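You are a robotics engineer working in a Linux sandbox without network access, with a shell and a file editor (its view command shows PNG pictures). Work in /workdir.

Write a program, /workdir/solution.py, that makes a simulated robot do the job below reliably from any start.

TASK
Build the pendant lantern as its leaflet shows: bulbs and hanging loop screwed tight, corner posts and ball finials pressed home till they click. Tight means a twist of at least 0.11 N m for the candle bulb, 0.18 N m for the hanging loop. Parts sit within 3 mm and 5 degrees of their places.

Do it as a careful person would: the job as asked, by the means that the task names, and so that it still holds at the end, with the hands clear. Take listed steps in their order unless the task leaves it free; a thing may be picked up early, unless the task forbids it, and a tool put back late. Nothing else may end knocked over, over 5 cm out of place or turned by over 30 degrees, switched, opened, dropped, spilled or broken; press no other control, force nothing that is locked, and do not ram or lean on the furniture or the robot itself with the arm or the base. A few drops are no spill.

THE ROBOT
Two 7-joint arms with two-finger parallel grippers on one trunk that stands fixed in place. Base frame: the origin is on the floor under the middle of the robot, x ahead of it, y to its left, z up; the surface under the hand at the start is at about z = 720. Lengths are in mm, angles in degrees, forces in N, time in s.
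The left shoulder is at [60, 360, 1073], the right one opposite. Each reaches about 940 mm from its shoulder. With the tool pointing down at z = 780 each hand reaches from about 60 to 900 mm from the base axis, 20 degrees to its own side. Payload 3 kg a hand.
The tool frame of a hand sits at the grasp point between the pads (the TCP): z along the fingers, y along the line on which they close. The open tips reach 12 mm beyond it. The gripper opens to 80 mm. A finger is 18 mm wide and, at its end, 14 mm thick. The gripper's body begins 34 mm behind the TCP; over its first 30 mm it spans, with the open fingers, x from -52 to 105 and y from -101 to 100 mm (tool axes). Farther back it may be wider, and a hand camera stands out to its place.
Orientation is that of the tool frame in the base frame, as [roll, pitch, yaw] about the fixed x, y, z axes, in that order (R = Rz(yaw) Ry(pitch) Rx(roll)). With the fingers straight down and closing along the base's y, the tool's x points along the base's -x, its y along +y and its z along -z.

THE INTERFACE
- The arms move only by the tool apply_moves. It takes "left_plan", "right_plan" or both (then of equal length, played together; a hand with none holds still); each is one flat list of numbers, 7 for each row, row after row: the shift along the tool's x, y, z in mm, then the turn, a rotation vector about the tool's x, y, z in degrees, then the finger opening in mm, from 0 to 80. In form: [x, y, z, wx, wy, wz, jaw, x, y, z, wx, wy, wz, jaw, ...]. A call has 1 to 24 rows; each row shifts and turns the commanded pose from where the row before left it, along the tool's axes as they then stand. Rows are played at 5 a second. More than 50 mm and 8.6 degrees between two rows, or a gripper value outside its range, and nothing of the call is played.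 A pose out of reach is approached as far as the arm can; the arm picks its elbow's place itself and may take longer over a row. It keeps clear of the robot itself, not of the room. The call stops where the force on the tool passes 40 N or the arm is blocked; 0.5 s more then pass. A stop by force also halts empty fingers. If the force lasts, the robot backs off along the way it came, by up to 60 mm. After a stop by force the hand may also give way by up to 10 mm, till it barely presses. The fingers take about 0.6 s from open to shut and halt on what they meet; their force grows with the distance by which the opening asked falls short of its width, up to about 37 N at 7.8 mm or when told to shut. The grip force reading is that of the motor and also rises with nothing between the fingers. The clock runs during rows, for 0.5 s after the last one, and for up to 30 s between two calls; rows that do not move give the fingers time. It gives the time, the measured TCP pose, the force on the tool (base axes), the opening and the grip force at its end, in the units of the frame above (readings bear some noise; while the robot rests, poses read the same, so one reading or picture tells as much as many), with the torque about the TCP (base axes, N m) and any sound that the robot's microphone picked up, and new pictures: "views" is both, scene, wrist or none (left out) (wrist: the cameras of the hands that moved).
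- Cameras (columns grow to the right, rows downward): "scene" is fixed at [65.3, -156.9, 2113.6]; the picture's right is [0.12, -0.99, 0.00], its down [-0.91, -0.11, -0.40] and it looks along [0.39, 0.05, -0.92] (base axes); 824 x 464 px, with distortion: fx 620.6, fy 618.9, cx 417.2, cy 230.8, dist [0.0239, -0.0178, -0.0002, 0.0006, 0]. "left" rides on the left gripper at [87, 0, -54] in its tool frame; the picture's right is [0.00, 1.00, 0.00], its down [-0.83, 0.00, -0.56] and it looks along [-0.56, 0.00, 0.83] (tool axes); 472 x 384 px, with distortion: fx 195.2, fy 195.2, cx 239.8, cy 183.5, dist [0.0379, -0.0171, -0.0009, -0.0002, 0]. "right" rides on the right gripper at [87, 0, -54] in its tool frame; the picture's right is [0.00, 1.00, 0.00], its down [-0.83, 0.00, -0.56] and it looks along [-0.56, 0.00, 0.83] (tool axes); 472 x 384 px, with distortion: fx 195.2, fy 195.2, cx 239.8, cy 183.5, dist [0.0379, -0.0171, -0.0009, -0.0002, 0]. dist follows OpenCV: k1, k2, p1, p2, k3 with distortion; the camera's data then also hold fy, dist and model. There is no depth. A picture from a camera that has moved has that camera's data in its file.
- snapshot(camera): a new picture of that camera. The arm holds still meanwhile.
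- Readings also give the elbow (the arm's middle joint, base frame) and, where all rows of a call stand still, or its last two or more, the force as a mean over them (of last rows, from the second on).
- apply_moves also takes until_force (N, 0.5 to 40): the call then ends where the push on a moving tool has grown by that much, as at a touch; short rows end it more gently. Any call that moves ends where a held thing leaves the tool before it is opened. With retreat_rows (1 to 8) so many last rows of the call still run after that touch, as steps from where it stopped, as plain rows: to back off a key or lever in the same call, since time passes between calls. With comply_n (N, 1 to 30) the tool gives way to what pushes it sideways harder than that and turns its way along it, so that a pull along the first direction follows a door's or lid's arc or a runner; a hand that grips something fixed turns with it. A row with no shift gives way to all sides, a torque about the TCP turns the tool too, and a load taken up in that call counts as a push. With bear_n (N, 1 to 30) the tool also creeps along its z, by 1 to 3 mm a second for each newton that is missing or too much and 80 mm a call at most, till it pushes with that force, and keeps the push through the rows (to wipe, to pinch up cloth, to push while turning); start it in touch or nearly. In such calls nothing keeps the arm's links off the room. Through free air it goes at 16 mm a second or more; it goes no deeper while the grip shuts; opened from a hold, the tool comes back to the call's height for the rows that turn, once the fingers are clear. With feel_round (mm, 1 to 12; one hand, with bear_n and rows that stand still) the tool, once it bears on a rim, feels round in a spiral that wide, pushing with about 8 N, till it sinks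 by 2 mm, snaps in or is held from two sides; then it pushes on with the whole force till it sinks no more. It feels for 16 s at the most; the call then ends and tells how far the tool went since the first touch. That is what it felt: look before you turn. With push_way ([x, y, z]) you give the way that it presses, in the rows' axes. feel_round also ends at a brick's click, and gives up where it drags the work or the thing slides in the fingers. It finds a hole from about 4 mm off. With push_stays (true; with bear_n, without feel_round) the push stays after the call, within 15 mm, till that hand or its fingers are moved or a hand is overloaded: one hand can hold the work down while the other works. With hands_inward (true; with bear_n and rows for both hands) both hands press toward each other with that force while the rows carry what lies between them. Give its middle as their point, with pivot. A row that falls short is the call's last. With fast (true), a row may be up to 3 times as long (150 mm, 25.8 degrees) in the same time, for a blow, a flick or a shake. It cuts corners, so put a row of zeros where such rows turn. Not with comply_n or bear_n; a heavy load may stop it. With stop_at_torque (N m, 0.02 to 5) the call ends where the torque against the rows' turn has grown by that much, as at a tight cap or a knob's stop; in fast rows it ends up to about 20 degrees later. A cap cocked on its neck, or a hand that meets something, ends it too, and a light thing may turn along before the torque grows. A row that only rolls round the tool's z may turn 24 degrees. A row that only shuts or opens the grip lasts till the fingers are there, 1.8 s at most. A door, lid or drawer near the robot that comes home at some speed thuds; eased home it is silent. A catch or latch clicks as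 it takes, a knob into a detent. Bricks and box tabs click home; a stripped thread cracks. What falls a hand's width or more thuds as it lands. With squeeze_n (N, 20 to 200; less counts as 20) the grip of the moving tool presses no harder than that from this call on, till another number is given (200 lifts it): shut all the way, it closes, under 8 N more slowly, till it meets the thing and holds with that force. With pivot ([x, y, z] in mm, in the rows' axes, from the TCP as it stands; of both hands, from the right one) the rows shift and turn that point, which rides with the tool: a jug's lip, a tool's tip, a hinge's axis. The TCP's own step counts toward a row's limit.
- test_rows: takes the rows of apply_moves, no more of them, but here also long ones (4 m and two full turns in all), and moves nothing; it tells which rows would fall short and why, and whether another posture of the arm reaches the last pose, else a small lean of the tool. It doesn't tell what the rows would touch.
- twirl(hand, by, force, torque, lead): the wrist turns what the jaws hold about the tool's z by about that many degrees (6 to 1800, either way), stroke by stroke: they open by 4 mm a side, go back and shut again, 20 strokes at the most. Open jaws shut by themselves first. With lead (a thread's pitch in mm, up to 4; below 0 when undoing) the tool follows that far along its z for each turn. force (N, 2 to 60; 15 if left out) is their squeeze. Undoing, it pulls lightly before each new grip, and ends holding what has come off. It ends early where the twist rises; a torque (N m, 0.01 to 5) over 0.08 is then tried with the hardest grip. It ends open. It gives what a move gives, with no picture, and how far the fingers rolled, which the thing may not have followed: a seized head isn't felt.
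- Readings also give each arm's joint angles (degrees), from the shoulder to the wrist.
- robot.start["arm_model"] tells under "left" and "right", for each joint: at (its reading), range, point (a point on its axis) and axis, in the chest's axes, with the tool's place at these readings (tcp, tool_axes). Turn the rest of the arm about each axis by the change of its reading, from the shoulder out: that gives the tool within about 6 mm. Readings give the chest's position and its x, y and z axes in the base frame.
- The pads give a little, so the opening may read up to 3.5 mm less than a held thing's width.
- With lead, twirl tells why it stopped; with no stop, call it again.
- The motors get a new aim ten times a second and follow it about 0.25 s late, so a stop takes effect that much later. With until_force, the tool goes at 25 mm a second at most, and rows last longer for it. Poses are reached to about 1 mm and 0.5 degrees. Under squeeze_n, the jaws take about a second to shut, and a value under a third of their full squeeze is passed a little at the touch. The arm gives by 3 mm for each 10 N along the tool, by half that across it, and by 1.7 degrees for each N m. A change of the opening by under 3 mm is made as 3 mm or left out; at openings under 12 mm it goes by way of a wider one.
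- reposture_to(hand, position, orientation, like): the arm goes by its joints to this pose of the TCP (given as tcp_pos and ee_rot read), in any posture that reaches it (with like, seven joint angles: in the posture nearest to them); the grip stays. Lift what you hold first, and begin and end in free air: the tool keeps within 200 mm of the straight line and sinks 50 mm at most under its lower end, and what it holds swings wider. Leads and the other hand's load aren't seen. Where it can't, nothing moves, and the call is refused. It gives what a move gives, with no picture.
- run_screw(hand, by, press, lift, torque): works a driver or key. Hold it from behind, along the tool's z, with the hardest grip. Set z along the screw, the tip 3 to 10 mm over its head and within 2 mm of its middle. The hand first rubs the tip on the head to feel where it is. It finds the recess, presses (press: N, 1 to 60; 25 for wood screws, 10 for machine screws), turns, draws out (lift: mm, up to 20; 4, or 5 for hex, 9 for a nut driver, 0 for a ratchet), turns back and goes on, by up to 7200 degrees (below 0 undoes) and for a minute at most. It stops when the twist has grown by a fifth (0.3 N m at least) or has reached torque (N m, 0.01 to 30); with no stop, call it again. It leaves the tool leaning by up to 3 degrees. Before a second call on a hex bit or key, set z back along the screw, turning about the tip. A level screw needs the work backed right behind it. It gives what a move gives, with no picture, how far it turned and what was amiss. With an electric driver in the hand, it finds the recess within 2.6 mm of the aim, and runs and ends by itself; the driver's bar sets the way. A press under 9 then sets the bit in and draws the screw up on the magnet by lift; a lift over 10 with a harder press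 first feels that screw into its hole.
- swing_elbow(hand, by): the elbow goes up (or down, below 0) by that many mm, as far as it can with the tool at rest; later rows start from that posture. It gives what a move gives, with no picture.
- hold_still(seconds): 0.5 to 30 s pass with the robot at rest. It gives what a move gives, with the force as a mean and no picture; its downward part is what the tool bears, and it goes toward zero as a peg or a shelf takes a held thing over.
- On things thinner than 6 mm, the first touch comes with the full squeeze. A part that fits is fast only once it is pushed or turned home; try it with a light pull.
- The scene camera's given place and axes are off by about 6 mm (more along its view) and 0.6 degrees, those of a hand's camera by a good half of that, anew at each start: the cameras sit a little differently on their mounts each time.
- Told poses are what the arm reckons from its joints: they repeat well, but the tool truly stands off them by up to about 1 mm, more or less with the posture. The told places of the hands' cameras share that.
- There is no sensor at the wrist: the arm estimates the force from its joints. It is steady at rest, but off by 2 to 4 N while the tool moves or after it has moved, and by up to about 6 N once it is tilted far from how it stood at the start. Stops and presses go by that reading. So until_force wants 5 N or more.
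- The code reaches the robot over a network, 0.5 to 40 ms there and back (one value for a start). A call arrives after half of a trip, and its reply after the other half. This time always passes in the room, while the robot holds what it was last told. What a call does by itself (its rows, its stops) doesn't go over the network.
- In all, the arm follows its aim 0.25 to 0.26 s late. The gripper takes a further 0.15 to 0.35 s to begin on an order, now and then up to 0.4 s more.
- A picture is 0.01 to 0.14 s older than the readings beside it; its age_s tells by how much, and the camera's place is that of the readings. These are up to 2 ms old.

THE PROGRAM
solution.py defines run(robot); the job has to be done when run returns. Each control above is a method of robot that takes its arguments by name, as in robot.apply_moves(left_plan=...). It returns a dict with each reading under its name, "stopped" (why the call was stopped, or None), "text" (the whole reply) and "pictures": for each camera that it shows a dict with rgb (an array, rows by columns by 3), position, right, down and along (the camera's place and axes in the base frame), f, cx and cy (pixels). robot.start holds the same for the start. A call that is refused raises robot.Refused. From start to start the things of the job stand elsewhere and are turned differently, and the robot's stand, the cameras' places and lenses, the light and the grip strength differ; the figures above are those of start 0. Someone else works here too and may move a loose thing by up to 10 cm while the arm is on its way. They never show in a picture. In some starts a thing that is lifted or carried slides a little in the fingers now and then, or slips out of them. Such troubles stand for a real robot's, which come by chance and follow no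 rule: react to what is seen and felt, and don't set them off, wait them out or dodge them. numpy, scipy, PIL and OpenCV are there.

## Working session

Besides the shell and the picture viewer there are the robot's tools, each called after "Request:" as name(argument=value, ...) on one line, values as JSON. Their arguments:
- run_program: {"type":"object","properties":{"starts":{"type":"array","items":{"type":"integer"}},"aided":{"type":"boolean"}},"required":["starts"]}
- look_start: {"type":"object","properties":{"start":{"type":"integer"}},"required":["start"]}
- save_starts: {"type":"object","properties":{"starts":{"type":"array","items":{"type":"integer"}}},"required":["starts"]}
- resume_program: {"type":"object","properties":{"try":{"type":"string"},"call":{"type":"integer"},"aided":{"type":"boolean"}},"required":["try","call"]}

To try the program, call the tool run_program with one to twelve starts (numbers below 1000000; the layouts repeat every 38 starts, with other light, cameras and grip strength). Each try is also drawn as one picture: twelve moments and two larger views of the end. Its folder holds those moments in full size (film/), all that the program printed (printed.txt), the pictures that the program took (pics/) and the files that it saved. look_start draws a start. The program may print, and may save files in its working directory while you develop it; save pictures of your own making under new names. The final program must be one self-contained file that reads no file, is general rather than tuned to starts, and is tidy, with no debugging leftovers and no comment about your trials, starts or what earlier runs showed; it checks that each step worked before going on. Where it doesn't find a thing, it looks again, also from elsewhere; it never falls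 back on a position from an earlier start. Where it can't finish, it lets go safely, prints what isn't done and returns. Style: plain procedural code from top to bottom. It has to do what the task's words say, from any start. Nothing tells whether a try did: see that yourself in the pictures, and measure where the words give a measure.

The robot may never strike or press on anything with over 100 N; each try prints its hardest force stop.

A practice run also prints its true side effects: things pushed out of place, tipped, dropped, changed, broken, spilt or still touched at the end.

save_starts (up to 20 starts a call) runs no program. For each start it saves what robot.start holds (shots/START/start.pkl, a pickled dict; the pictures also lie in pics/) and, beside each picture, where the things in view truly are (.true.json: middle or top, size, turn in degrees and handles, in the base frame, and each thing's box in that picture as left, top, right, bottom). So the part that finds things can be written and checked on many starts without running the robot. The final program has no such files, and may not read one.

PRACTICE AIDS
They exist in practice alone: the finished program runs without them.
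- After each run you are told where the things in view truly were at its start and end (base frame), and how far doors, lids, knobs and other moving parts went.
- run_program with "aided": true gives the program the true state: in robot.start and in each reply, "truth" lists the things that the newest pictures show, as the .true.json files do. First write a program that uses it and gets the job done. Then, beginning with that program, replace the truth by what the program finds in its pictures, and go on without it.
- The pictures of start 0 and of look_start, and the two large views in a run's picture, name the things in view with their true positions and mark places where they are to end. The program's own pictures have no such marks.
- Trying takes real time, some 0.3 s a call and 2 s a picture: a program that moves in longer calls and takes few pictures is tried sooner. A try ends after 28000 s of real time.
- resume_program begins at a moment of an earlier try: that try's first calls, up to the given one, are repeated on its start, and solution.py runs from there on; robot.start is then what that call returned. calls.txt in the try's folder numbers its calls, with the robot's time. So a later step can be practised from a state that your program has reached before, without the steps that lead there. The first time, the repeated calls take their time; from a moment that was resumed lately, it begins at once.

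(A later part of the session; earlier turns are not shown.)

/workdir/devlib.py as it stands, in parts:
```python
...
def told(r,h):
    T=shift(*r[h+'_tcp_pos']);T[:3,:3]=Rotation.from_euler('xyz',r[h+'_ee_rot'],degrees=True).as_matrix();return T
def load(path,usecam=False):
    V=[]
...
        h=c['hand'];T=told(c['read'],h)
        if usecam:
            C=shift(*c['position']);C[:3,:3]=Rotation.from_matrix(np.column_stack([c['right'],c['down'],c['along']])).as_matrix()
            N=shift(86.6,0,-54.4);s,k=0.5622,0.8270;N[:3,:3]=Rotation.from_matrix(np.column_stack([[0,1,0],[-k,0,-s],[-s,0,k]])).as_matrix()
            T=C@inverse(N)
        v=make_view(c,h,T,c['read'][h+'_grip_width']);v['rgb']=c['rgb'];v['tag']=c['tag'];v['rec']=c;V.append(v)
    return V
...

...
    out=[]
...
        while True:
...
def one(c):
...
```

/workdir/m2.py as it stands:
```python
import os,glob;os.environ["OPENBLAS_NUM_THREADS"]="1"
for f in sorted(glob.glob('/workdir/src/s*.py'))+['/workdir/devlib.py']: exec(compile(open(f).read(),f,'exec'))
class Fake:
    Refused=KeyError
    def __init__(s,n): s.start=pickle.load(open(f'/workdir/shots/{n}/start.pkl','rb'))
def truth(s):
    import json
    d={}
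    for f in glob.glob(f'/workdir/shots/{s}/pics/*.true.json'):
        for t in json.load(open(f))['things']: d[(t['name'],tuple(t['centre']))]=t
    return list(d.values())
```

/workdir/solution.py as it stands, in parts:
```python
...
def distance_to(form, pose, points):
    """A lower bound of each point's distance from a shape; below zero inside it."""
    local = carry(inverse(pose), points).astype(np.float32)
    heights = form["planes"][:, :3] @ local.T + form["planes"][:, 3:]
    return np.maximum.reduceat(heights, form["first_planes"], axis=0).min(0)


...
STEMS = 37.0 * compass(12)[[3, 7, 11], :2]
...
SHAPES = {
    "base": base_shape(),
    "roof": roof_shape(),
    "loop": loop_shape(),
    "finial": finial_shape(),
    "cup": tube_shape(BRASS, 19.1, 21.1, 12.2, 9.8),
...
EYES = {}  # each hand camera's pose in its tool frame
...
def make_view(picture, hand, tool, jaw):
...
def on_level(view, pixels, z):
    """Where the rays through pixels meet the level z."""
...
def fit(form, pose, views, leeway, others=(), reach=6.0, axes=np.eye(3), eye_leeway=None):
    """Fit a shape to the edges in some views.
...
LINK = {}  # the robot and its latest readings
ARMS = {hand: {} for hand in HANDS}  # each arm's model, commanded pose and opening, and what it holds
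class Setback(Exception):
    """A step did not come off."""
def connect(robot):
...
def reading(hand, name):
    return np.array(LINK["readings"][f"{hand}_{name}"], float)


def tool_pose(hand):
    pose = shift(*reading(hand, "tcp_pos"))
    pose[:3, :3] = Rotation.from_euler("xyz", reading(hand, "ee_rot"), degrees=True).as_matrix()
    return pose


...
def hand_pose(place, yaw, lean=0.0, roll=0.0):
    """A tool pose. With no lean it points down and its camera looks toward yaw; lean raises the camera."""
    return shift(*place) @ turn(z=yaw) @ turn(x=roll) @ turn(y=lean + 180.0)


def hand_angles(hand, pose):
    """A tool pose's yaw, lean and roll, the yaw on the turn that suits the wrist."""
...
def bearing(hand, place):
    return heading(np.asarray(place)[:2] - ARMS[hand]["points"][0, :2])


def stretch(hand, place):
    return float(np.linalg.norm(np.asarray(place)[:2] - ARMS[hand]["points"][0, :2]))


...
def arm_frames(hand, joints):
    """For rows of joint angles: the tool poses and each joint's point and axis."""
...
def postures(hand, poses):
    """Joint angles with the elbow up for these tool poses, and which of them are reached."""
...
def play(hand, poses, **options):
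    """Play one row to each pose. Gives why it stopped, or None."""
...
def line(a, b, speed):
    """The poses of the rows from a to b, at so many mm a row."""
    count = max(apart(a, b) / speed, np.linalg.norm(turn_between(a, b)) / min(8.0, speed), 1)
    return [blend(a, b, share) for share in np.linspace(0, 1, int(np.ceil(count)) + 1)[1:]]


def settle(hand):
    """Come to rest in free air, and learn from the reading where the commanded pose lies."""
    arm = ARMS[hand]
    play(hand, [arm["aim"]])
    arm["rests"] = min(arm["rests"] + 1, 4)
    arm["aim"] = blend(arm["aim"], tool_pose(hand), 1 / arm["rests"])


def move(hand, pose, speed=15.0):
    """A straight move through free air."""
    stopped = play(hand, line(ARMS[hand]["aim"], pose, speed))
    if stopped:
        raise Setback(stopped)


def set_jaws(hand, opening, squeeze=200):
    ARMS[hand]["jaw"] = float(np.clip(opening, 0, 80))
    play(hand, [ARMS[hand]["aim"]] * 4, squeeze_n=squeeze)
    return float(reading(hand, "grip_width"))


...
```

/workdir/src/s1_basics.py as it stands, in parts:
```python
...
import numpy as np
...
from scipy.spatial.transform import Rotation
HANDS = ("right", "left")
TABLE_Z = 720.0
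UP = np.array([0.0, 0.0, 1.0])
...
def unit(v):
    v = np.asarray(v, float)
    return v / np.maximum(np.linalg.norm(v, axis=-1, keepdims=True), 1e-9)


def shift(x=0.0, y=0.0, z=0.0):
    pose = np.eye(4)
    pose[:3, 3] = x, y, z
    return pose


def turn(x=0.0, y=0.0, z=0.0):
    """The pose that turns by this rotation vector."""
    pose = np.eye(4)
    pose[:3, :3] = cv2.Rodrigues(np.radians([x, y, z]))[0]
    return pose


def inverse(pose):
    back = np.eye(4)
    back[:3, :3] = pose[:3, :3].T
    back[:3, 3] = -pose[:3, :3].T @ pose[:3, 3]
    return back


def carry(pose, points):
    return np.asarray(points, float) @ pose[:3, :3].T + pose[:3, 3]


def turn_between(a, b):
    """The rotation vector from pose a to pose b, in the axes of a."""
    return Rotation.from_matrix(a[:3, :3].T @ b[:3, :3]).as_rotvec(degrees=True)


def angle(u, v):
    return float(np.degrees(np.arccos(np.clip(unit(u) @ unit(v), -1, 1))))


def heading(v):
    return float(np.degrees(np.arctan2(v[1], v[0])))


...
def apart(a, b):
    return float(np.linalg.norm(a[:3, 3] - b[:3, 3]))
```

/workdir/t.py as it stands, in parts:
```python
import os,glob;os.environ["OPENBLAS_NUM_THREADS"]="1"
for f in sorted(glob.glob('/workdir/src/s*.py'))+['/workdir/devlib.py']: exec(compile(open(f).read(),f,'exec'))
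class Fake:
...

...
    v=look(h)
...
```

View /workdir/v/b.png

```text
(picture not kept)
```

```bash
cd /workdir; cat > src/s6_room.py <<'E'

# ---------------------------------------------------------------- room to move

THINGS = []  # everything of the kit: kind, pose, and seat (its pose on the base) once it is built in
ROOM = {"clutter": np.zeros((0, 3))}  # points on whatever else stands on the table
PALM_BOXES = np.array([[(-24, -103, -62), (24, 103, -34)], [(-32, -103, -150), (32, 103, -55)],
                       [(25, -7, -112), (62, 7, -78)], [(55, -7, -94), (90, 7, -62)]], float)
CAMERA_BALL = (94.0, 0.0, -63.0), 23.0


def skin(form, gap=5.0):
    """Points all over a shape's surface."""
    points = [form["corners"], form["creases"][:, :3]]
    for solid in form["solids"]:
        low, high, planes = solid["corners"].min(0), solid["corners"].max(0), solid["planes"]
        grid = np.array(list(itertools.product(*[np.linspace(a, b, int((b - a) / gap) + 2) for a, b in zip(low, high)])))
        heights = grid @ planes[:, :3].T + planes[:, 3]
        onto = grid - heights.max(1)[:, None] * planes[heights.argmax(1), :3]
        points.append(onto[np.abs(heights.max(1)) < gap / 2])
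    points = np.vstack(points)
    return points[np.unique(np.round(points / (0.7 * gap)), axis=0, return_index=True)[1]]


SKINS = {kind: skin(form) for kind, form in SHAPES.items()}


def the(kind):
    return next(thing for thing in THINGS if thing["kind"] == kind)


def besides(*left_out):
    """The things that rest somewhere, but for these."""
    left_out += tuple(ARMS[hand]["load"] for hand in HANDS)
    return [thing for thing in THINGS if not any(thing is other for other in left_out)]


def posed(things):
    return [(SHAPES[thing["kind"]], thing["pose"]) for thing in things]


def obstacles(things):
    return np.vstack([ROOM["clutter"]] + [carry(thing["pose"], SKINS[thing["kind"]]) for thing in things])


def box_distance(points, boxes):
    if len(points) == 0:
        return 99.0
    outside = np.maximum(np.maximum(boxes[:, 0] - points[:, None], points[:, None] - boxes[:, 1]), 0)
    return float(np.sqrt((outside * outside).sum(2).min()))


def hand_room(pose, jaw, points):
    """The room that the fingers, palm and camera have among these points, up to 40 mm."""
    local = carry(inverse(pose), points)
    local = local[(np.abs(local - (43, 0, -70)) < (115, 145, 122)).all(1)]
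    local[:, 1] = np.abs(local[:, 1])
    fingers = np.array([[(-9, 0, -7), (9, 15, 12)], [(-10, 9, -14), (10, 22, -7)],
                        [(-10, 13, -36), (10, 27, -14)]]) + (0, jaw / 2, 0)
    middle, radius = CAMERA_BALL
    palm_corners = [corner for low_high in PALM_BOXES[:2] for corner in itertools.product(*low_high.T)]
    body = min(box_distance(local, PALM_BOXES), np.linalg.norm(local - middle, axis=1).min(initial=99) - radius,
               carry(pose, palm_corners)[:, 2].min() - TABLE_Z, carry(pose, middle)[2] - radius - TABLE_Z)
    return min(box_distance(local, fingers), body - 1, 40.0)


def arm_balls(hand, joints):
    """Balls that cover the forearm and wrist, for rows of joint angles: centres and radii."""
    tools, points, axes = arm_frames(hand, joints)
    elbow, wrist, cross = points[:, 3], points[:, 4], axes[:, 5]
    balls = [(tools[:, :3, 3] - back * tools[:, :3, 2], radius) for back, radius in ((135, 47), (190, 52), (250, 55))]
    balls += [(wrist + side * cross, 58) for side in (-65, 0, 65)]
    balls += [(wrist + share * (elbow - wrist) + side * cross, 55) for share in (0.2, 0.4) for side in (-60, 60)]
    balls += [(wrist + share * (elbow - wrist), 85) for share in (0.6, 0.8, 1.0)]
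    return np.stack([centre for centre, _ in balls], 1), np.array([radius for _, radius in balls])


def arm_room(hand, joints, points):
    """The room that the arm has from these points, the table and the other arm, for each row."""
    centres, radii = arm_balls(hand, joints)
    other = HANDS[hand == HANDS[0]]
    (far_centres,), far_radii = arm_balls(other, reading(other, "joint angles")[None])
    far_centres = np.vstack([far_centres, carry(tool_pose(other), (0, 0, -60))])
    to_points = cKDTree(points).query(centres, distance_upper_bound=140)[0] if len(points) else np.inf
    room = (np.minimum(to_points, centres[..., 2] - TABLE_Z) - radii).min(1)
    palms = arm_frames(hand, joints)[0] @ (0, 0, -60, 1)
    centres = np.concatenate([centres, palms[:, None, :3]], 1)
    between = np.linalg.norm(centres[:, :, None] - far_centres, axis=3)
    between -= np.append(radii, 110)[:, None] + np.append(far_radii, 110)
    return np.minimum(room, between.min((1, 2)) - 10)


def within_reach(hand, poses, points):
    """Which of these tool poses the arm can take up without its links touching anything."""
    joints, reached = postures(hand, poses)
    return reached & (arm_room(hand, joints, points) > 18)


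def load_room(hand, pose, points):
    load = ARMS[hand]["load"]
    if load is None:
        return 40.0
    form, at = SHAPES[load["kind"]], pose @ load["grip"]
    near = points[np.linalg.norm(points - carry(at, form["middle"]), axis=1) < form["radius"] + 40]
    return min(distance_to(form, at, near).min(initial=40.0), carry(at, form["corners"])[:, 2].min() - TABLE_Z)


def sweep(hand, a, b, speed):
    """The poses of the rows from a to b, turning the way round that the wrist can."""
    start, end = hand_angles(hand, a), hand_angles(hand, b)
    count = int(np.ceil(max(apart(a, b) / speed, np.abs(end - start).sum() / 8.0, 1)))
    return [hand_pose(a[:3, 3] + share * (b[:3, 3] - a[:3, 3]), *(start + share * (end - start)))
            for share in np.linspace(0, 1, count + 1)[1:]]


def routes(hand, start, goal):
    """Ways from start to goal as lists of corners, the low and short ones first."""
    low, high = sorted((start[2, 3], goal[2, 3]))
    yield [goal]
    for level in [*np.arange(low, high, 40), *(high + np.array([0, 25, 50, 90, 130, 180, 240, 300]))]:
        up, over = (shift(z=max(level - pose[2, 3], 0)) @ pose for pose in (start, goal))
        middle = (up[:3, 3] + over[:3, 3]) / 2
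        yaw = (hand_angles(hand, up)[0] + hand_angles(hand, over)[0]) / 2
        way = turn(z=bearing(hand, middle))[:3, 0]
        yield [up, over, goal]
        for out in (stretch(hand, middle), 560.0, 420.0):
            yield [up, hand_pose(middle + (out - stretch(hand, middle)) * way, yaw), over, goal]


def tidy_posture(hand):
    """Bring the elbow back up where it has drifted far."""
    aim = ARMS[hand]["aim"]
    (best,), (reached,) = postures(hand, [aim])
    if reached and np.abs(best - reading(hand, "joint angles")).max() > 35:
        angles = Rotation.from_matrix(aim[:3, :3]).as_euler("xyz", degrees=True)
        try:
            command("reposture_to", hand=hand, position=aim[:3, 3].tolist(), orientation=angles.tolist(),
                    like=best.tolist())
        except Setback:
            command("swing_elbow", hand=hand, by=300)
        ARMS[hand].update(aim=tool_pose(hand), rests=0)


def travel(hand, goal):
    """Go to a pose in free air by a way that keeps the hand, its load and the arm clear."""
    arm, points = ARMS[hand], obstacles(besides())
    jaw = max(arm["jaw"], float(reading(hand, "grip_width")))

    def room(pose):
        return min(hand_room(pose, jaw, points), load_room(hand, pose, points))

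    for _ in range(3):
        start = arm["aim"]
        ends = [(pose, room(pose) - 1) for pose in (start, goal)]
        for corners in routes(hand, start, goal):
            legs = [(a, b) for a, b in zip([start] + corners, corners) if not np.allclose(a, b)] or [(start, goal)]
            if all(room(pose) >= min([16.0] + [spare + 0.15 * apart(pose, end) for end, spare in ends])
                   for a, b in legs for pose in sweep(hand, a, b, 15.0)):
                rows = [pose for a, b in legs for pose in sweep(hand, a, b, 25.0 if arm["load"] else 40.0) + [b]]
                if within_reach(hand, rows, points)[2:].all():
                    break
        else:
            raise Setback(f"there is no clear way for the {hand} hand")
        stopped = play(hand, rows)
        if stopped:
            raise Setback(stopped)
        tidy_posture(hand)
        if apart(arm["aim"], goal) < 3 and np.linalg.norm(turn_between(arm["aim"], goal)) < 1.5:
            return
    raise Setback(f"the {hand} hand fell short")

E
sed -i 's/^from scipy.spatial import ConvexHull/from scipy.spatial import ConvexHull, cKDTree/' src/s1_basics.py
cat > devhook.py <<'E'

# ---- development logging
import pickle, time, traceback
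np.set_printoptions(precision=1, suppress=True, linewidth=250)
LOG = []
NCALL = [0]
TRACE = open('trace.txt', 'w')
def desc(T):
    return '%s tilt %.1f dir %.0f yaw %.1f' % (T[:3, 3], angle(T[:3, 2], UP), heading(T[:3, 2]), heading(T[:3, 0]))
def note(*a):
    print(*a, file=TRACE, flush=True)
_command = command
def command(name, **a):
    h = a.get('hand') or ('left' if 'left_plan' in a else 'right')
    NCALL[0] += 1
    try:
        r = _command(name, **a)
    except Setback as e:
        note('#%d REFUSED' % NCALL[0], e); raise
    opts = {k: v for k, v in a.items() if not k.endswith('_plan') and k not in ('hand', 'position', 'orientation', 'like')}
    extra = {k: v for k, v in r.items() if not k.startswith(('left_', 'right_', 'chest', 'left joints', 'right joints')) and k not in ('text', 'time', 'truth', 'pictures', 'stopped')}
    note('#%d t%.0f %s %s' % (NCALL[0], r['time'], h[0], name if name != 'apply_moves' else len(a[h + '_plan']) // 7), opts or '', reading(h, 'tcp_pos'), hand_angles(h, tool_pose(h)), 'F', reading(h, 'force'), 'w', r[h + '_grip_width'], r[h + '_finger_force'], 'q', reading(h, 'joint angles').round().astype(int), r['stopped'] or '', extra or '')
    return r
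def look(hand):
    settle(hand)
    NCALL[0] += 1
    r = LINK["robot"].snapshot(camera=hand)
    picture = r["pictures"][hand]
    rec = dict(picture, hand=hand, tag=NCALL[0], read={k: v for k, v in LINK['readings'].items() if k not in ('pictures', 'text', 'truth')}, eyes=dict(EYES), things=[dict(t) for t in THINGS], truth=r.get('truth'), load={h: next((i for i, t in enumerate(THINGS) if t is ARMS[h]['load']), None) for h in HANDS}, who=[f.name for f in traceback.extract_stack()[-4:-1]])
    with open('pics.pkl', 'ab') as f: pickle.dump(rec, f)
    note('#%d look %d' % (NCALL[0], len(LOG)), rec['who']); LOG.append(r.get('truth'))
    return make_view(picture, hand, tool_pose(hand), float(reading(hand, "grip_width")))
def true_near(name, p):
    ts = [t for t in (LOG[-1] or []) if name in t['name']]
    if ts:
        t = min(ts, key=lambda t: np.linalg.norm(np.array(t['centre']) - p)); return t['centre'], t['tilt'], t['yaw']
E
python3 - <<'E'
s=open('/workdir/devlib.py').read()
s=s.replace("    for c in pickle.load(open(path,'rb')):\n","    for c in records(path):\n").replace("v['tag']=c['tag'];","v['tag']=c['tag'];v['rec']=c;")
s+='''
def records(path):
    out=[]
    with open(path,'rb') as f:
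        while True:
            try: x=pickle.load(f)
            except EOFError: return out
            out+= x if isinstance(x,list) else [x]
def one(c):
    h=c['hand'];EYES.update(c.get('eyes',{}));v=make_view(c,h,told(c['read'],h),c['read'][h+'_grip_width']);v['rgb']=c['rgb'];v['rec']=c;return v
'''
open('/workdir/devlib.py','w').write(s)
import pickle
E=pickle.load(open('/workdir/eyes13.pkl','rb'))
open('/workdir/exp13.py','w').write('EYES.update({h:np.array(v) for h,v in %r.items()})\n'%{h:v.round(6).tolist() for h,v in E.items()}+'''
def lying(p,d,t): return shift(*p)@turn(z=d)@turn(y=t)
def add(k,T): THINGS.append({'kind':k,'pose':T}); return THINGS[-1]
base=add('base',shift(533.64,-154,719.6)@turn(z=87.2))
cups=[add('cup',shift(x,y,719.6)) for x,y in((545.4,-322.9),(747,-279),(894,-219))]
sleeves=[add('sleeve',shift(x,y,719.6)) for x,y in((433,-314),(403,-160.5),(701.3,-183.7))]
bulb=add('bulb',lying((466.43,-452.74,740.61),-132,97))
loop=add('loop',lying((580,-535.25,734.8),-72,103.6)@turn(z=90))
collar=add('collar',shift(713.75,-121.9,719.6))
roof=add('roof',shift(639.67,89.65,720)@turn(z=-62.7))
fins=[add('finial',lying((445.55,87.69,728),168,88)),add('finial',lying((457.93,29.12,728),24,88))]
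posts=[add('post',shift(546.9+55.9*i,274.9+2.85*i,728)@turn(z=3)) for i in range(4)]
add('rack',shift(630.7,279.1,720)@turn(z=2.9));add('block',shift(579,-423.6,720)@turn(z=-1))
def pick(h,thing,G,width,lee=(2,2,.5,0,0,0),lift=40,squeeze=200):
    ARMS[h]['jaw']=min(80,width+20)
    travel(h,shift(*(50*unit(UP-G[:3,2])))@G)
    v=look(h);old=thing['pose']
    thing['pose'],a=fit(SHAPES[thing['kind']],old,[v],lee,posed(besides(thing)))
    note('PICK',thing['kind'],desc(old),'->',desc(thing['pose']),a)
    G=shift(*(carry(thing['pose']@inverse(old),G[:3,3])-G[:3,3])*(1,1,0))@G
    move(h,shift(z=25)@G);move(h,G,8);settle(h)
    at=tool_pose(h);w=set_jaws(h,0,squeeze)
    thing['grip']=inverse(at)@thing['pose'];ARMS[h]['load']=thing
    c=carry(thing['grip'],(0,0,carry(inverse(thing['pose']),G[:3,3])[2]));thing['grip']=shift(y=-c[1])@thing['grip']
    move(h,shift(z=lift)@G,8)
def hover(h,thing,seat,up,yaw=None,ref=None):
    if yaw is not None:
        y0=hand_angles(h,base['pose']@seat@inverse(thing['grip']))[0];seat=seat@turn(z=yaw-y0)
    travel(h,shift(z=up)@base['pose']@seat@inverse(thing['grip']))
    v=look(h)
    old=base['pose']
    base['pose'],a=fit(SHAPES['base'],old,[v],(2,2,1,.05,.05,1),posed(besides(base))+[(SHAPES[thing['kind']],v['tool']@thing['grip'])])
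    for t in THINGS:
        if 'seat' in t: t['pose']=base['pose']@t['seat']
    P,b=fit(SHAPES[thing['kind']],v['tool']@thing['grip'],[v],(.7,.4,.7,1,1,1),posed(besides()),axes=v['tool'][:3,:3])
    g=inverse(v['tool'])@P
    note('HOVER base',desc(base['pose']),a,'held moved',(g[:3,3]-thing['grip'][:3,3]),turn_between(thing['grip'],g),b,'mid',carry(P,SHAPES[thing['kind']]['middle']),'true',true_near(thing['kind'],P[:3,3]))
    thing['grip']=g
    return seat,base['pose']@seat@inverse(g)
def release(h,thing,seat,width,up=50):
    set_jaws(h,width+14);ARMS[h]['load']=None;thing['seat']=seat;thing['pose']=base['pose']@seat
    move(h,shift(z=up)@ARMS[h]['aim'],10);v=look(h)
    P,b=fit(SHAPES[thing['kind']],thing['pose'],[v],(.5,.5,4,1,1,1),posed(besides(thing)),reach=10)
    note('DONE',thing['kind'],desc(inverse(base['pose'])@P),b,'true',true_near(thing['kind'],P[:3,3]),true_near('base',P[:3,3]))
def down(h,T,z0,z1,force=8,speed=2,**kw):
    move(h,shift(z=z0)@T,5);settle(h)
    s=play(h,line(ARMS[h]['aim'],shift(z=z1)@T,speed),until_force=force,**kw)
    note('DOWN off',tool_pose(h)[:3,3]-T[:3,3])
''')
E
cat > exp.py <<'E'
def run(robot):
    connect(robot);h='right'
    travel('left',hand_pose((450,470,1080),0))
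    S=shift(*STEMS[1])
    pick(h,cups[0],hand_pose((545.4,-322.9,733.5),90),40)
    seat,T=hover(h,cups[0],S@shift(z=22),83,yaw=60)
    down(h,T,71,-3,speed=4);release(h,cups[0],seat,40,90)
    pick(h,sleeves[0],hand_pose((433,-314,765),0),24)
    seat,T=hover(h,sleeves[0],S@shift(z=34),70,yaw=60)
    down(h,T,59,-3,speed=4);release(h,sleeves[0],seat,24)
    pick(h,bulb,hand_pose(carry(bulb['pose'],(0,0,42)),-132,25)@shift(z=-3),32,lee=(2,2,.5,.5,.5,3))
E
cat src/s*.py devhook.py exp13.py exp.py > solution.py
cat m2.py exp13.py - > t.py <<'E'
connect(Fake(13));pts=obstacles(besides(bulb))
print(carry(base['pose'],np.c_[STEMS,[0,0,0]]))
for y,l in ((-132,45),(-132,35),(-132,25),(48,-25),(48,-15)):
    G=hand_pose(carry(bulb['pose'],(0,0,42)),y,l)@shift(z=-3);print(y,l,postures('right',[G]),hand_room(G,50,pts),within_reach('right',[G],pts))
for s,px in ((0,(127,166)),(3,(78,120))):
    c=Fake(s).start['pictures']['scene'];EYES.pop('scene',0);v=make_view(c,'scene',np.eye(4),0);print(on_level(v,px,0))
E
python3 t.py
```

```text
[[ 496.68 -152.19  719.6 ]
 [ 550.55 -186.91  719.6 ]
 [ 553.68 -122.9   719.6 ]]
-132 45 (array([[-32.66,  27.83,   2.55, 144.29,  93.51,  42.77,  11.08]]), array([ True])) 23.68387573240898 [ True]
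-132 35 (array([[-26.51,  25.92,   2.38, 144.67,  93.84,  32.2 ,  16.42]]), array([ True])) 31.03427874325132 [ True]
-132 25 (array([[-76.43,  39.53,  37.44, 153.89, -21.77,  -5.9 , 108.11]]), array([ True])) 37.882037415563104 [ True]
48 -25 (array([[-76.45,  39.6 ,  37.02, 153.7 , -24.01,  -5.82, -70.06]]), array([ True])) 11.581684917777011 [ True]
48 -15 (array([[-57.98,  31.19,  27.3 , 153.88, -15.02,  -4.33, -67.38]]), array([ True])) 30.91360187242526 [ True]
[[1111.21 1102.15    0.  ]]
[[1239.07 1257.19    0.  ]]
```

```bash
cd /workdir && ls && wc -l src/*.py && cat src/s1_basics.py src/s2_build.py src/s3_parts.py
```

```text
dev0.py
devhook.py
devlib.py
devshapes.py
exp.py
exp13.py
eyes13.pkl
m1.py
m2.py
mont.py
pics
runs
shots
show.py
solution.py
src
start0
t.py
v
   68 src/s1_basics.py
  114 src/s2_build.py
   75 src/s3_parts.py
  224 src/s4_vision.py
  163 src/s5_arm.py
  170 src/s6_room.py
  814 total
"""Build the pendant lantern in the order of its leaflet.

Lengths are in mm, angles in degrees, forces in N. A pose is a 4 x 4 matrix. A part's own
frame has its origin in the middle of its foot and z up along its axis, as it sits when built.
"""
import itertools

import cv2
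import numpy as np
from scipy.spatial import ConvexHull, cKDTree
from scipy.spatial.transform import Rotation

HANDS = ("right", "left")
TABLE_Z = 720.0
UP = np.array([0.0, 0.0, 1.0])


# ---------------------------------------------------------------- poses

def unit(v):
    v = np.asarray(v, float)
    return v / np.maximum(np.linalg.norm(v, axis=-1, keepdims=True), 1e-9)


def shift(x=0.0, y=0.0, z=0.0):
    pose = np.eye(4)
    pose[:3, 3] = x, y, z
    return pose


def turn(x=0.0, y=0.0, z=0.0):
    """The pose that turns by this rotation vector."""
    pose = np.eye(4)
    pose[:3, :3] = cv2.Rodrigues(np.radians([x, y, z]))[0]
    return pose


def inverse(pose):
    back = np.eye(4)
    back[:3, :3] = pose[:3, :3].T
    back[:3, 3] = -pose[:3, :3].T @ pose[:3, 3]
    return back


def carry(pose, points):
    return np.asarray(points, float) @ pose[:3, :3].T + pose[:3, 3]


def turn_between(a, b):
    """The rotation vector from pose a to pose b, in the axes of a."""
    return Rotation.from_matrix(a[:3, :3].T @ b[:3, :3]).as_rotvec(degrees=True)


def angle(u, v):
    return float(np.degrees(np.arccos(np.clip(unit(u) @ unit(v), -1, 1))))


def heading(v):
    return float(np.degrees(np.arctan2(v[1], v[0])))


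def wrap(degrees):
    return (degrees + 180.0) % 360.0 - 180.0


def apart(a, b):
    return float(np.linalg.norm(a[:3, 3] - b[:3, 3]))


# ---------------------------------------------------------------- shapes

BRASS, BLACK, WHITE, WOOD, GREEN = range(5)
OUTLINE, HOLE = 0, 1


def piece(colour, corners=None, creases=(), limbs=()):
    """A convex solid, with the creases and round flanks that can show as edges in a picture.

    A crease is (point, tangent, the normals of its two faces, sort); a limb is (point on an
    axis, that axis, radius, slope of the radius).
    """
    solids = []
    if corners is not None:
        hull = ConvexHull(np.asarray(corners, float))
        planes = np.unique(np.round(hull.equations, 4), axis=0)
        solids.append({"corners": hull.points[hull.vertices], "planes": planes, "colour": colour})
    return {"solids": solids,
            "creases": [np.hstack([*crease, colour]) for crease in creases],
            "limbs": [np.hstack([*limb, colour]) for limb in limbs]}


def spread(a, b, gap=3.0):
    """Points about gap apart on the line from a to b, its ends left out."""
    a, b = np.asarray(a, float), np.asarray(b, float)
    count = max(1, round(float(np.linalg.norm(b - a)) / gap))
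    return [a + (b - a) * (i + 0.5) / count for i in range(count)]


def compass(count):
    turns = np.arange(count) * 2 * np.pi / count
    return np.column_stack([np.cos(turns), np.sin(turns), np.zeros(count)])


def box(colour, low, high, gap=4.0):
    ends, axes = np.array([low, high], float), np.eye(3)
    creases = []
    for k, i, j in itertools.product(range(3), (0, 1), (0, 1)):
        u, v = (k + 1) % 3, (k + 2) % 3
        line = ends.copy()
        line[:, u], line[:, v] = ends[i, u], ends[j, v]
        creases += [(point, axes[k], axes[u] * (2 * i - 1), axes[v] * (2 * j - 1), OUTLINE)
                    for point in spread(*line, gap)]
    return piece(colour, list(itertools.product(*ends.T)), creases)


def lathe(colour, profile, x=0.0, y=0.0):
    """A convex round solid from its (height, radius) pairs."""
    profile = np.array(profile, float)
    slopes = np.diff(profile[:, 1]) / np.diff(profile[:, 0])
    corners = [(x, y, z) + r * way for z, r in profile for way in compass(16)]
    limbs = [((x, y, z), UP, r, slope) for a, b, slope in zip(profile, profile[1:], slopes)
             for z, r in spread(a, b, 2.0)]
    creases = [((x, y, z) + r * way, np.cross(UP, way), face * UP, unit(way - slope * UP), OUTLINE)
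               for (z, r), slope, face in ((profile[0], slopes[0], -1), (profile[-1], slopes[-1], 1))
               if r > 2 for way in compass(int(12 + 2 * r))]
    return piece(colour, corners, creases, limbs)


def rod(colour, a, b, radius):
    way = unit(np.subtract(b, a))
    across = compass(8)[:, :2] @ np.linalg.svd(way[None])[2][1:]
    return piece(colour, [end + radius * side for end in (a, b) for side in across],
                 limbs=[(point, way, radius, 0.0) for point in spread(a, b)])


def round_hole(colour, x, y, z, radius, face=1):
    return piece(colour, creases=[((x, y, z) + radius * way, np.cross(UP, way), face * UP, -way, HOLE)
                                  for way in compass(int(10 + 2 * radius))])


def square_hole(colour, x, y, z, half):
    return piece(colour, creases=[
        ((x, y, z) + half * (way + along * np.cross(UP, way)), np.cross(UP, way), UP, -way, HOLE)
        for way in compass(4) for along in (-0.6, -0.2, 0.2, 0.6)])


def shape(*pieces):
    solids = [solid for one in pieces for solid in one["solids"]]
    corners = np.vstack([solid["corners"] for solid in solids])
    middle = (corners.min(0) + corners.max(0)) / 2
    return {"solids": solids, "corners": corners, "middle": middle,
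            "radius": np.linalg.norm(corners - middle, axis=1).max(),
            "planes": np.vstack([solid["planes"] for solid in solids]).astype(np.float32),
            "first_planes": np.cumsum([0] + [len(solid["planes"]) for solid in solids[:-1]]),
            "creases": np.array([c for one in pieces for c in one["creases"]]).reshape(-1, 14),
            "limbs": np.array([c for one in pieces for c in one["limbs"]]).reshape(-1, 9)}


def distance_to(form, pose, points):
    """A lower bound of each point's distance from a shape; below zero inside it."""
    local = carry(inverse(pose), points).astype(np.float32)
    heights = form["planes"][:, :3] @ local.T + form["planes"][:, 3:]
    return np.maximum.reduceat(heights, form["first_planes"], axis=0).min(0)


def hidden_by(form, pose, points, eye, grow):
    """Which points a shape, grown by so much, hides from the eye."""
    sight = points - eye
    to_middle = carry(pose, form["middle"]) - eye
    share = np.clip(sight @ to_middle / (sight * sight).sum(1), 0, 1)
    near = np.linalg.norm(to_middle - share[:, None] * sight, axis=1) < form["radius"] + abs(grow)
    hidden = np.zeros(len(points), bool)
    if near.any():
        back, planes = inverse(pose), form["planes"]
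        start = planes[:, :3] @ carry(back, points[near]).T.astype(np.float32) + planes[:, 3:] - grow
        end = (planes[:, :3] @ carry(back, eye) + planes[:, 3] - grow)[:, None].astype(np.float32)
        cross = start / np.where(start == end, 1e-6, start - end)
        enter = np.maximum.reduceat(np.where(start >= end, cross, 0), form["first_planes"], axis=0)
        leave = np.minimum.reduceat(np.where(start < end, cross, 1), form["first_planes"], axis=0)
        hidden[near] = (np.maximum(enter, 0) < np.minimum(leave, 1)).any(0)
    return hidden


# ---------------------------------------------------------------- the kit

STEMS = 37.0 * compass(12)[[3, 7, 11], :2]
CORNERS = 73.0 * np.array([(1, 1), (-1, 1), (-1, -1), (1, -1)])
RACK_SLOTS = (-84.0, -28.0, 28.0, 84.0)
BLOCK_HOLES = (-70.0, 0.0, 70.0)
BULB_GLASS = [(16.5, 7.3), (23, 10.8), (28, 13.7), (38, 16), (47, 16), (63, 12.2), (73, 7.6), (85, 0.6)]


def unlined(solid):
    return {**solid, "creases": [], "limbs": []}


def base_shape():
    pieces = [box(BLACK, (-84.6, -84.6, 2), (84.6, 84.6, 8))]
    for low, high in ((-83.4, -72), (72, 83.4)):
        pieces += [box(BLACK, (-73, low, 8), (73, high, 16.4)), box(BLACK, (low, -73, 8), (high, 73, 16.4))]
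    for x, y in CORNERS:
        pieces += [box(BLACK, (x - 12, y - 12, 8), (x + 12, y + 12, 30.3), 3.0), square_hole(BLACK, x, y, 30.3, 6.4)]
    for x, y in STEMS:
        pieces += [unlined(lathe(BRASS, [(8, 13), (22, 13)], x, y)), lathe(BRASS, [(22, 8.9), (90, 8.9)], x, y),
                   round_hole(BRASS, x, y, 90, 6.4)]
    return shape(*pieces)


def roof_shape():
    pieces = [lathe(BLACK, [(28, 14), (52, 14)]), lathe(BRASS, [(52, 4), (71, 4)])]
    for low, high in ((-85, -63), (63, 85)):
        pieces += [box(BLACK, (-85, low, 0), (85, high, 10)), box(BLACK, (low, -63, 0), (high, 63, 10))]
    pieces += [round_hole(BLACK, x, y, 10, 3.7) for x, y in CORNERS]
    for way in compass(4):
        rib = [way * out + UP * z for out, z in ((72, 11.7), (57, 17.6), (42, 19), (27, 22), (12, 31.7))]
        pieces += [rod(BLACK, a, b, 4) for a, b in zip(rib, rib[1:])]
    return shape(*pieces)


def loop_shape():
    ring = compass(18)[:, [0, 2, 1]] * 14.7 + 30.6 * UP
    return shape(lathe(BRASS, [(0, 12.2), (11, 12.2)]), round_hole(BRASS, 0, 0, 0, 4.2, -1),
                 *[rod(BRASS, a, b, 2.9) for a, b in zip(ring, np.roll(ring, 1, axis=0))])


def finial_shape():
    ball = [(19.4 + 9 * np.sin(a), 9 * np.cos(a)) for a in np.radians(np.linspace(-65, 65, 11))]
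    return shape(lathe(BRASS, [(0, 8.3), (10.6, 8.3)]), lathe(BRASS, ball), round_hole(BRASS, 0, 0, 0, 3.3, -1))


def tube_shape(colour, foot, top, height, bore):
    return shape(lathe(colour, [(0, foot), (height, top)]), round_hole(colour, 0, 0, height, bore),
                 round_hole(colour, 0, 0, 0, bore, -1))


SHAPES = {
    "base": base_shape(),
    "roof": roof_shape(),
    "loop": loop_shape(),
    "finial": finial_shape(),
    "cup": tube_shape(BRASS, 19.1, 21.1, 12.2, 9.8),
    "sleeve": tube_shape(WHITE, 12, 12, 55, 9.7),
    "collar": tube_shape(BLACK, 15.5, 15.5, 12, 4.4),
    "bulb": shape(lathe(WHITE, [(0.5, 5.4), (16.5, 5.4)]), lathe(WHITE, BULB_GLASS)),
    "post": shape(box(BLACK, (-6, -6, 0), (6, 6, 175), 3.0), lathe(BLACK, [(175, 3), (192, 3), (194.5, 1.5)])),
    "rack": shape(box(WOOD, (-110, -32, 0), (110, 32, 36))),
    "block": shape(box(WOOD, (-100, -28, 0), (100, 28, 24.5)), *[round_hole(WOOD, x, 0, 24.5, 7) for x in BLOCK_HOLES]),
}
FINGER = shape(box(BLACK, (-9, 0, -7), (9, 14.5, 12)),
               piece(WHITE, [(side * 10, y, z) for side in (-1, 1)
                             for y, z in ((9, -6), (17, -6), (16, -22), (27, -22), (13, -36), (27, -36))]))
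PALM = shape(box(WHITE, (-20, -102, -100), (20, 102, -34)))


def gripper_at(tool, jaw):
    return [(PALM, tool), (FINGER, tool @ shift(y=jaw / 2)), (FINGER, tool @ turn(z=180) @ shift(y=jaw / 2))]
```

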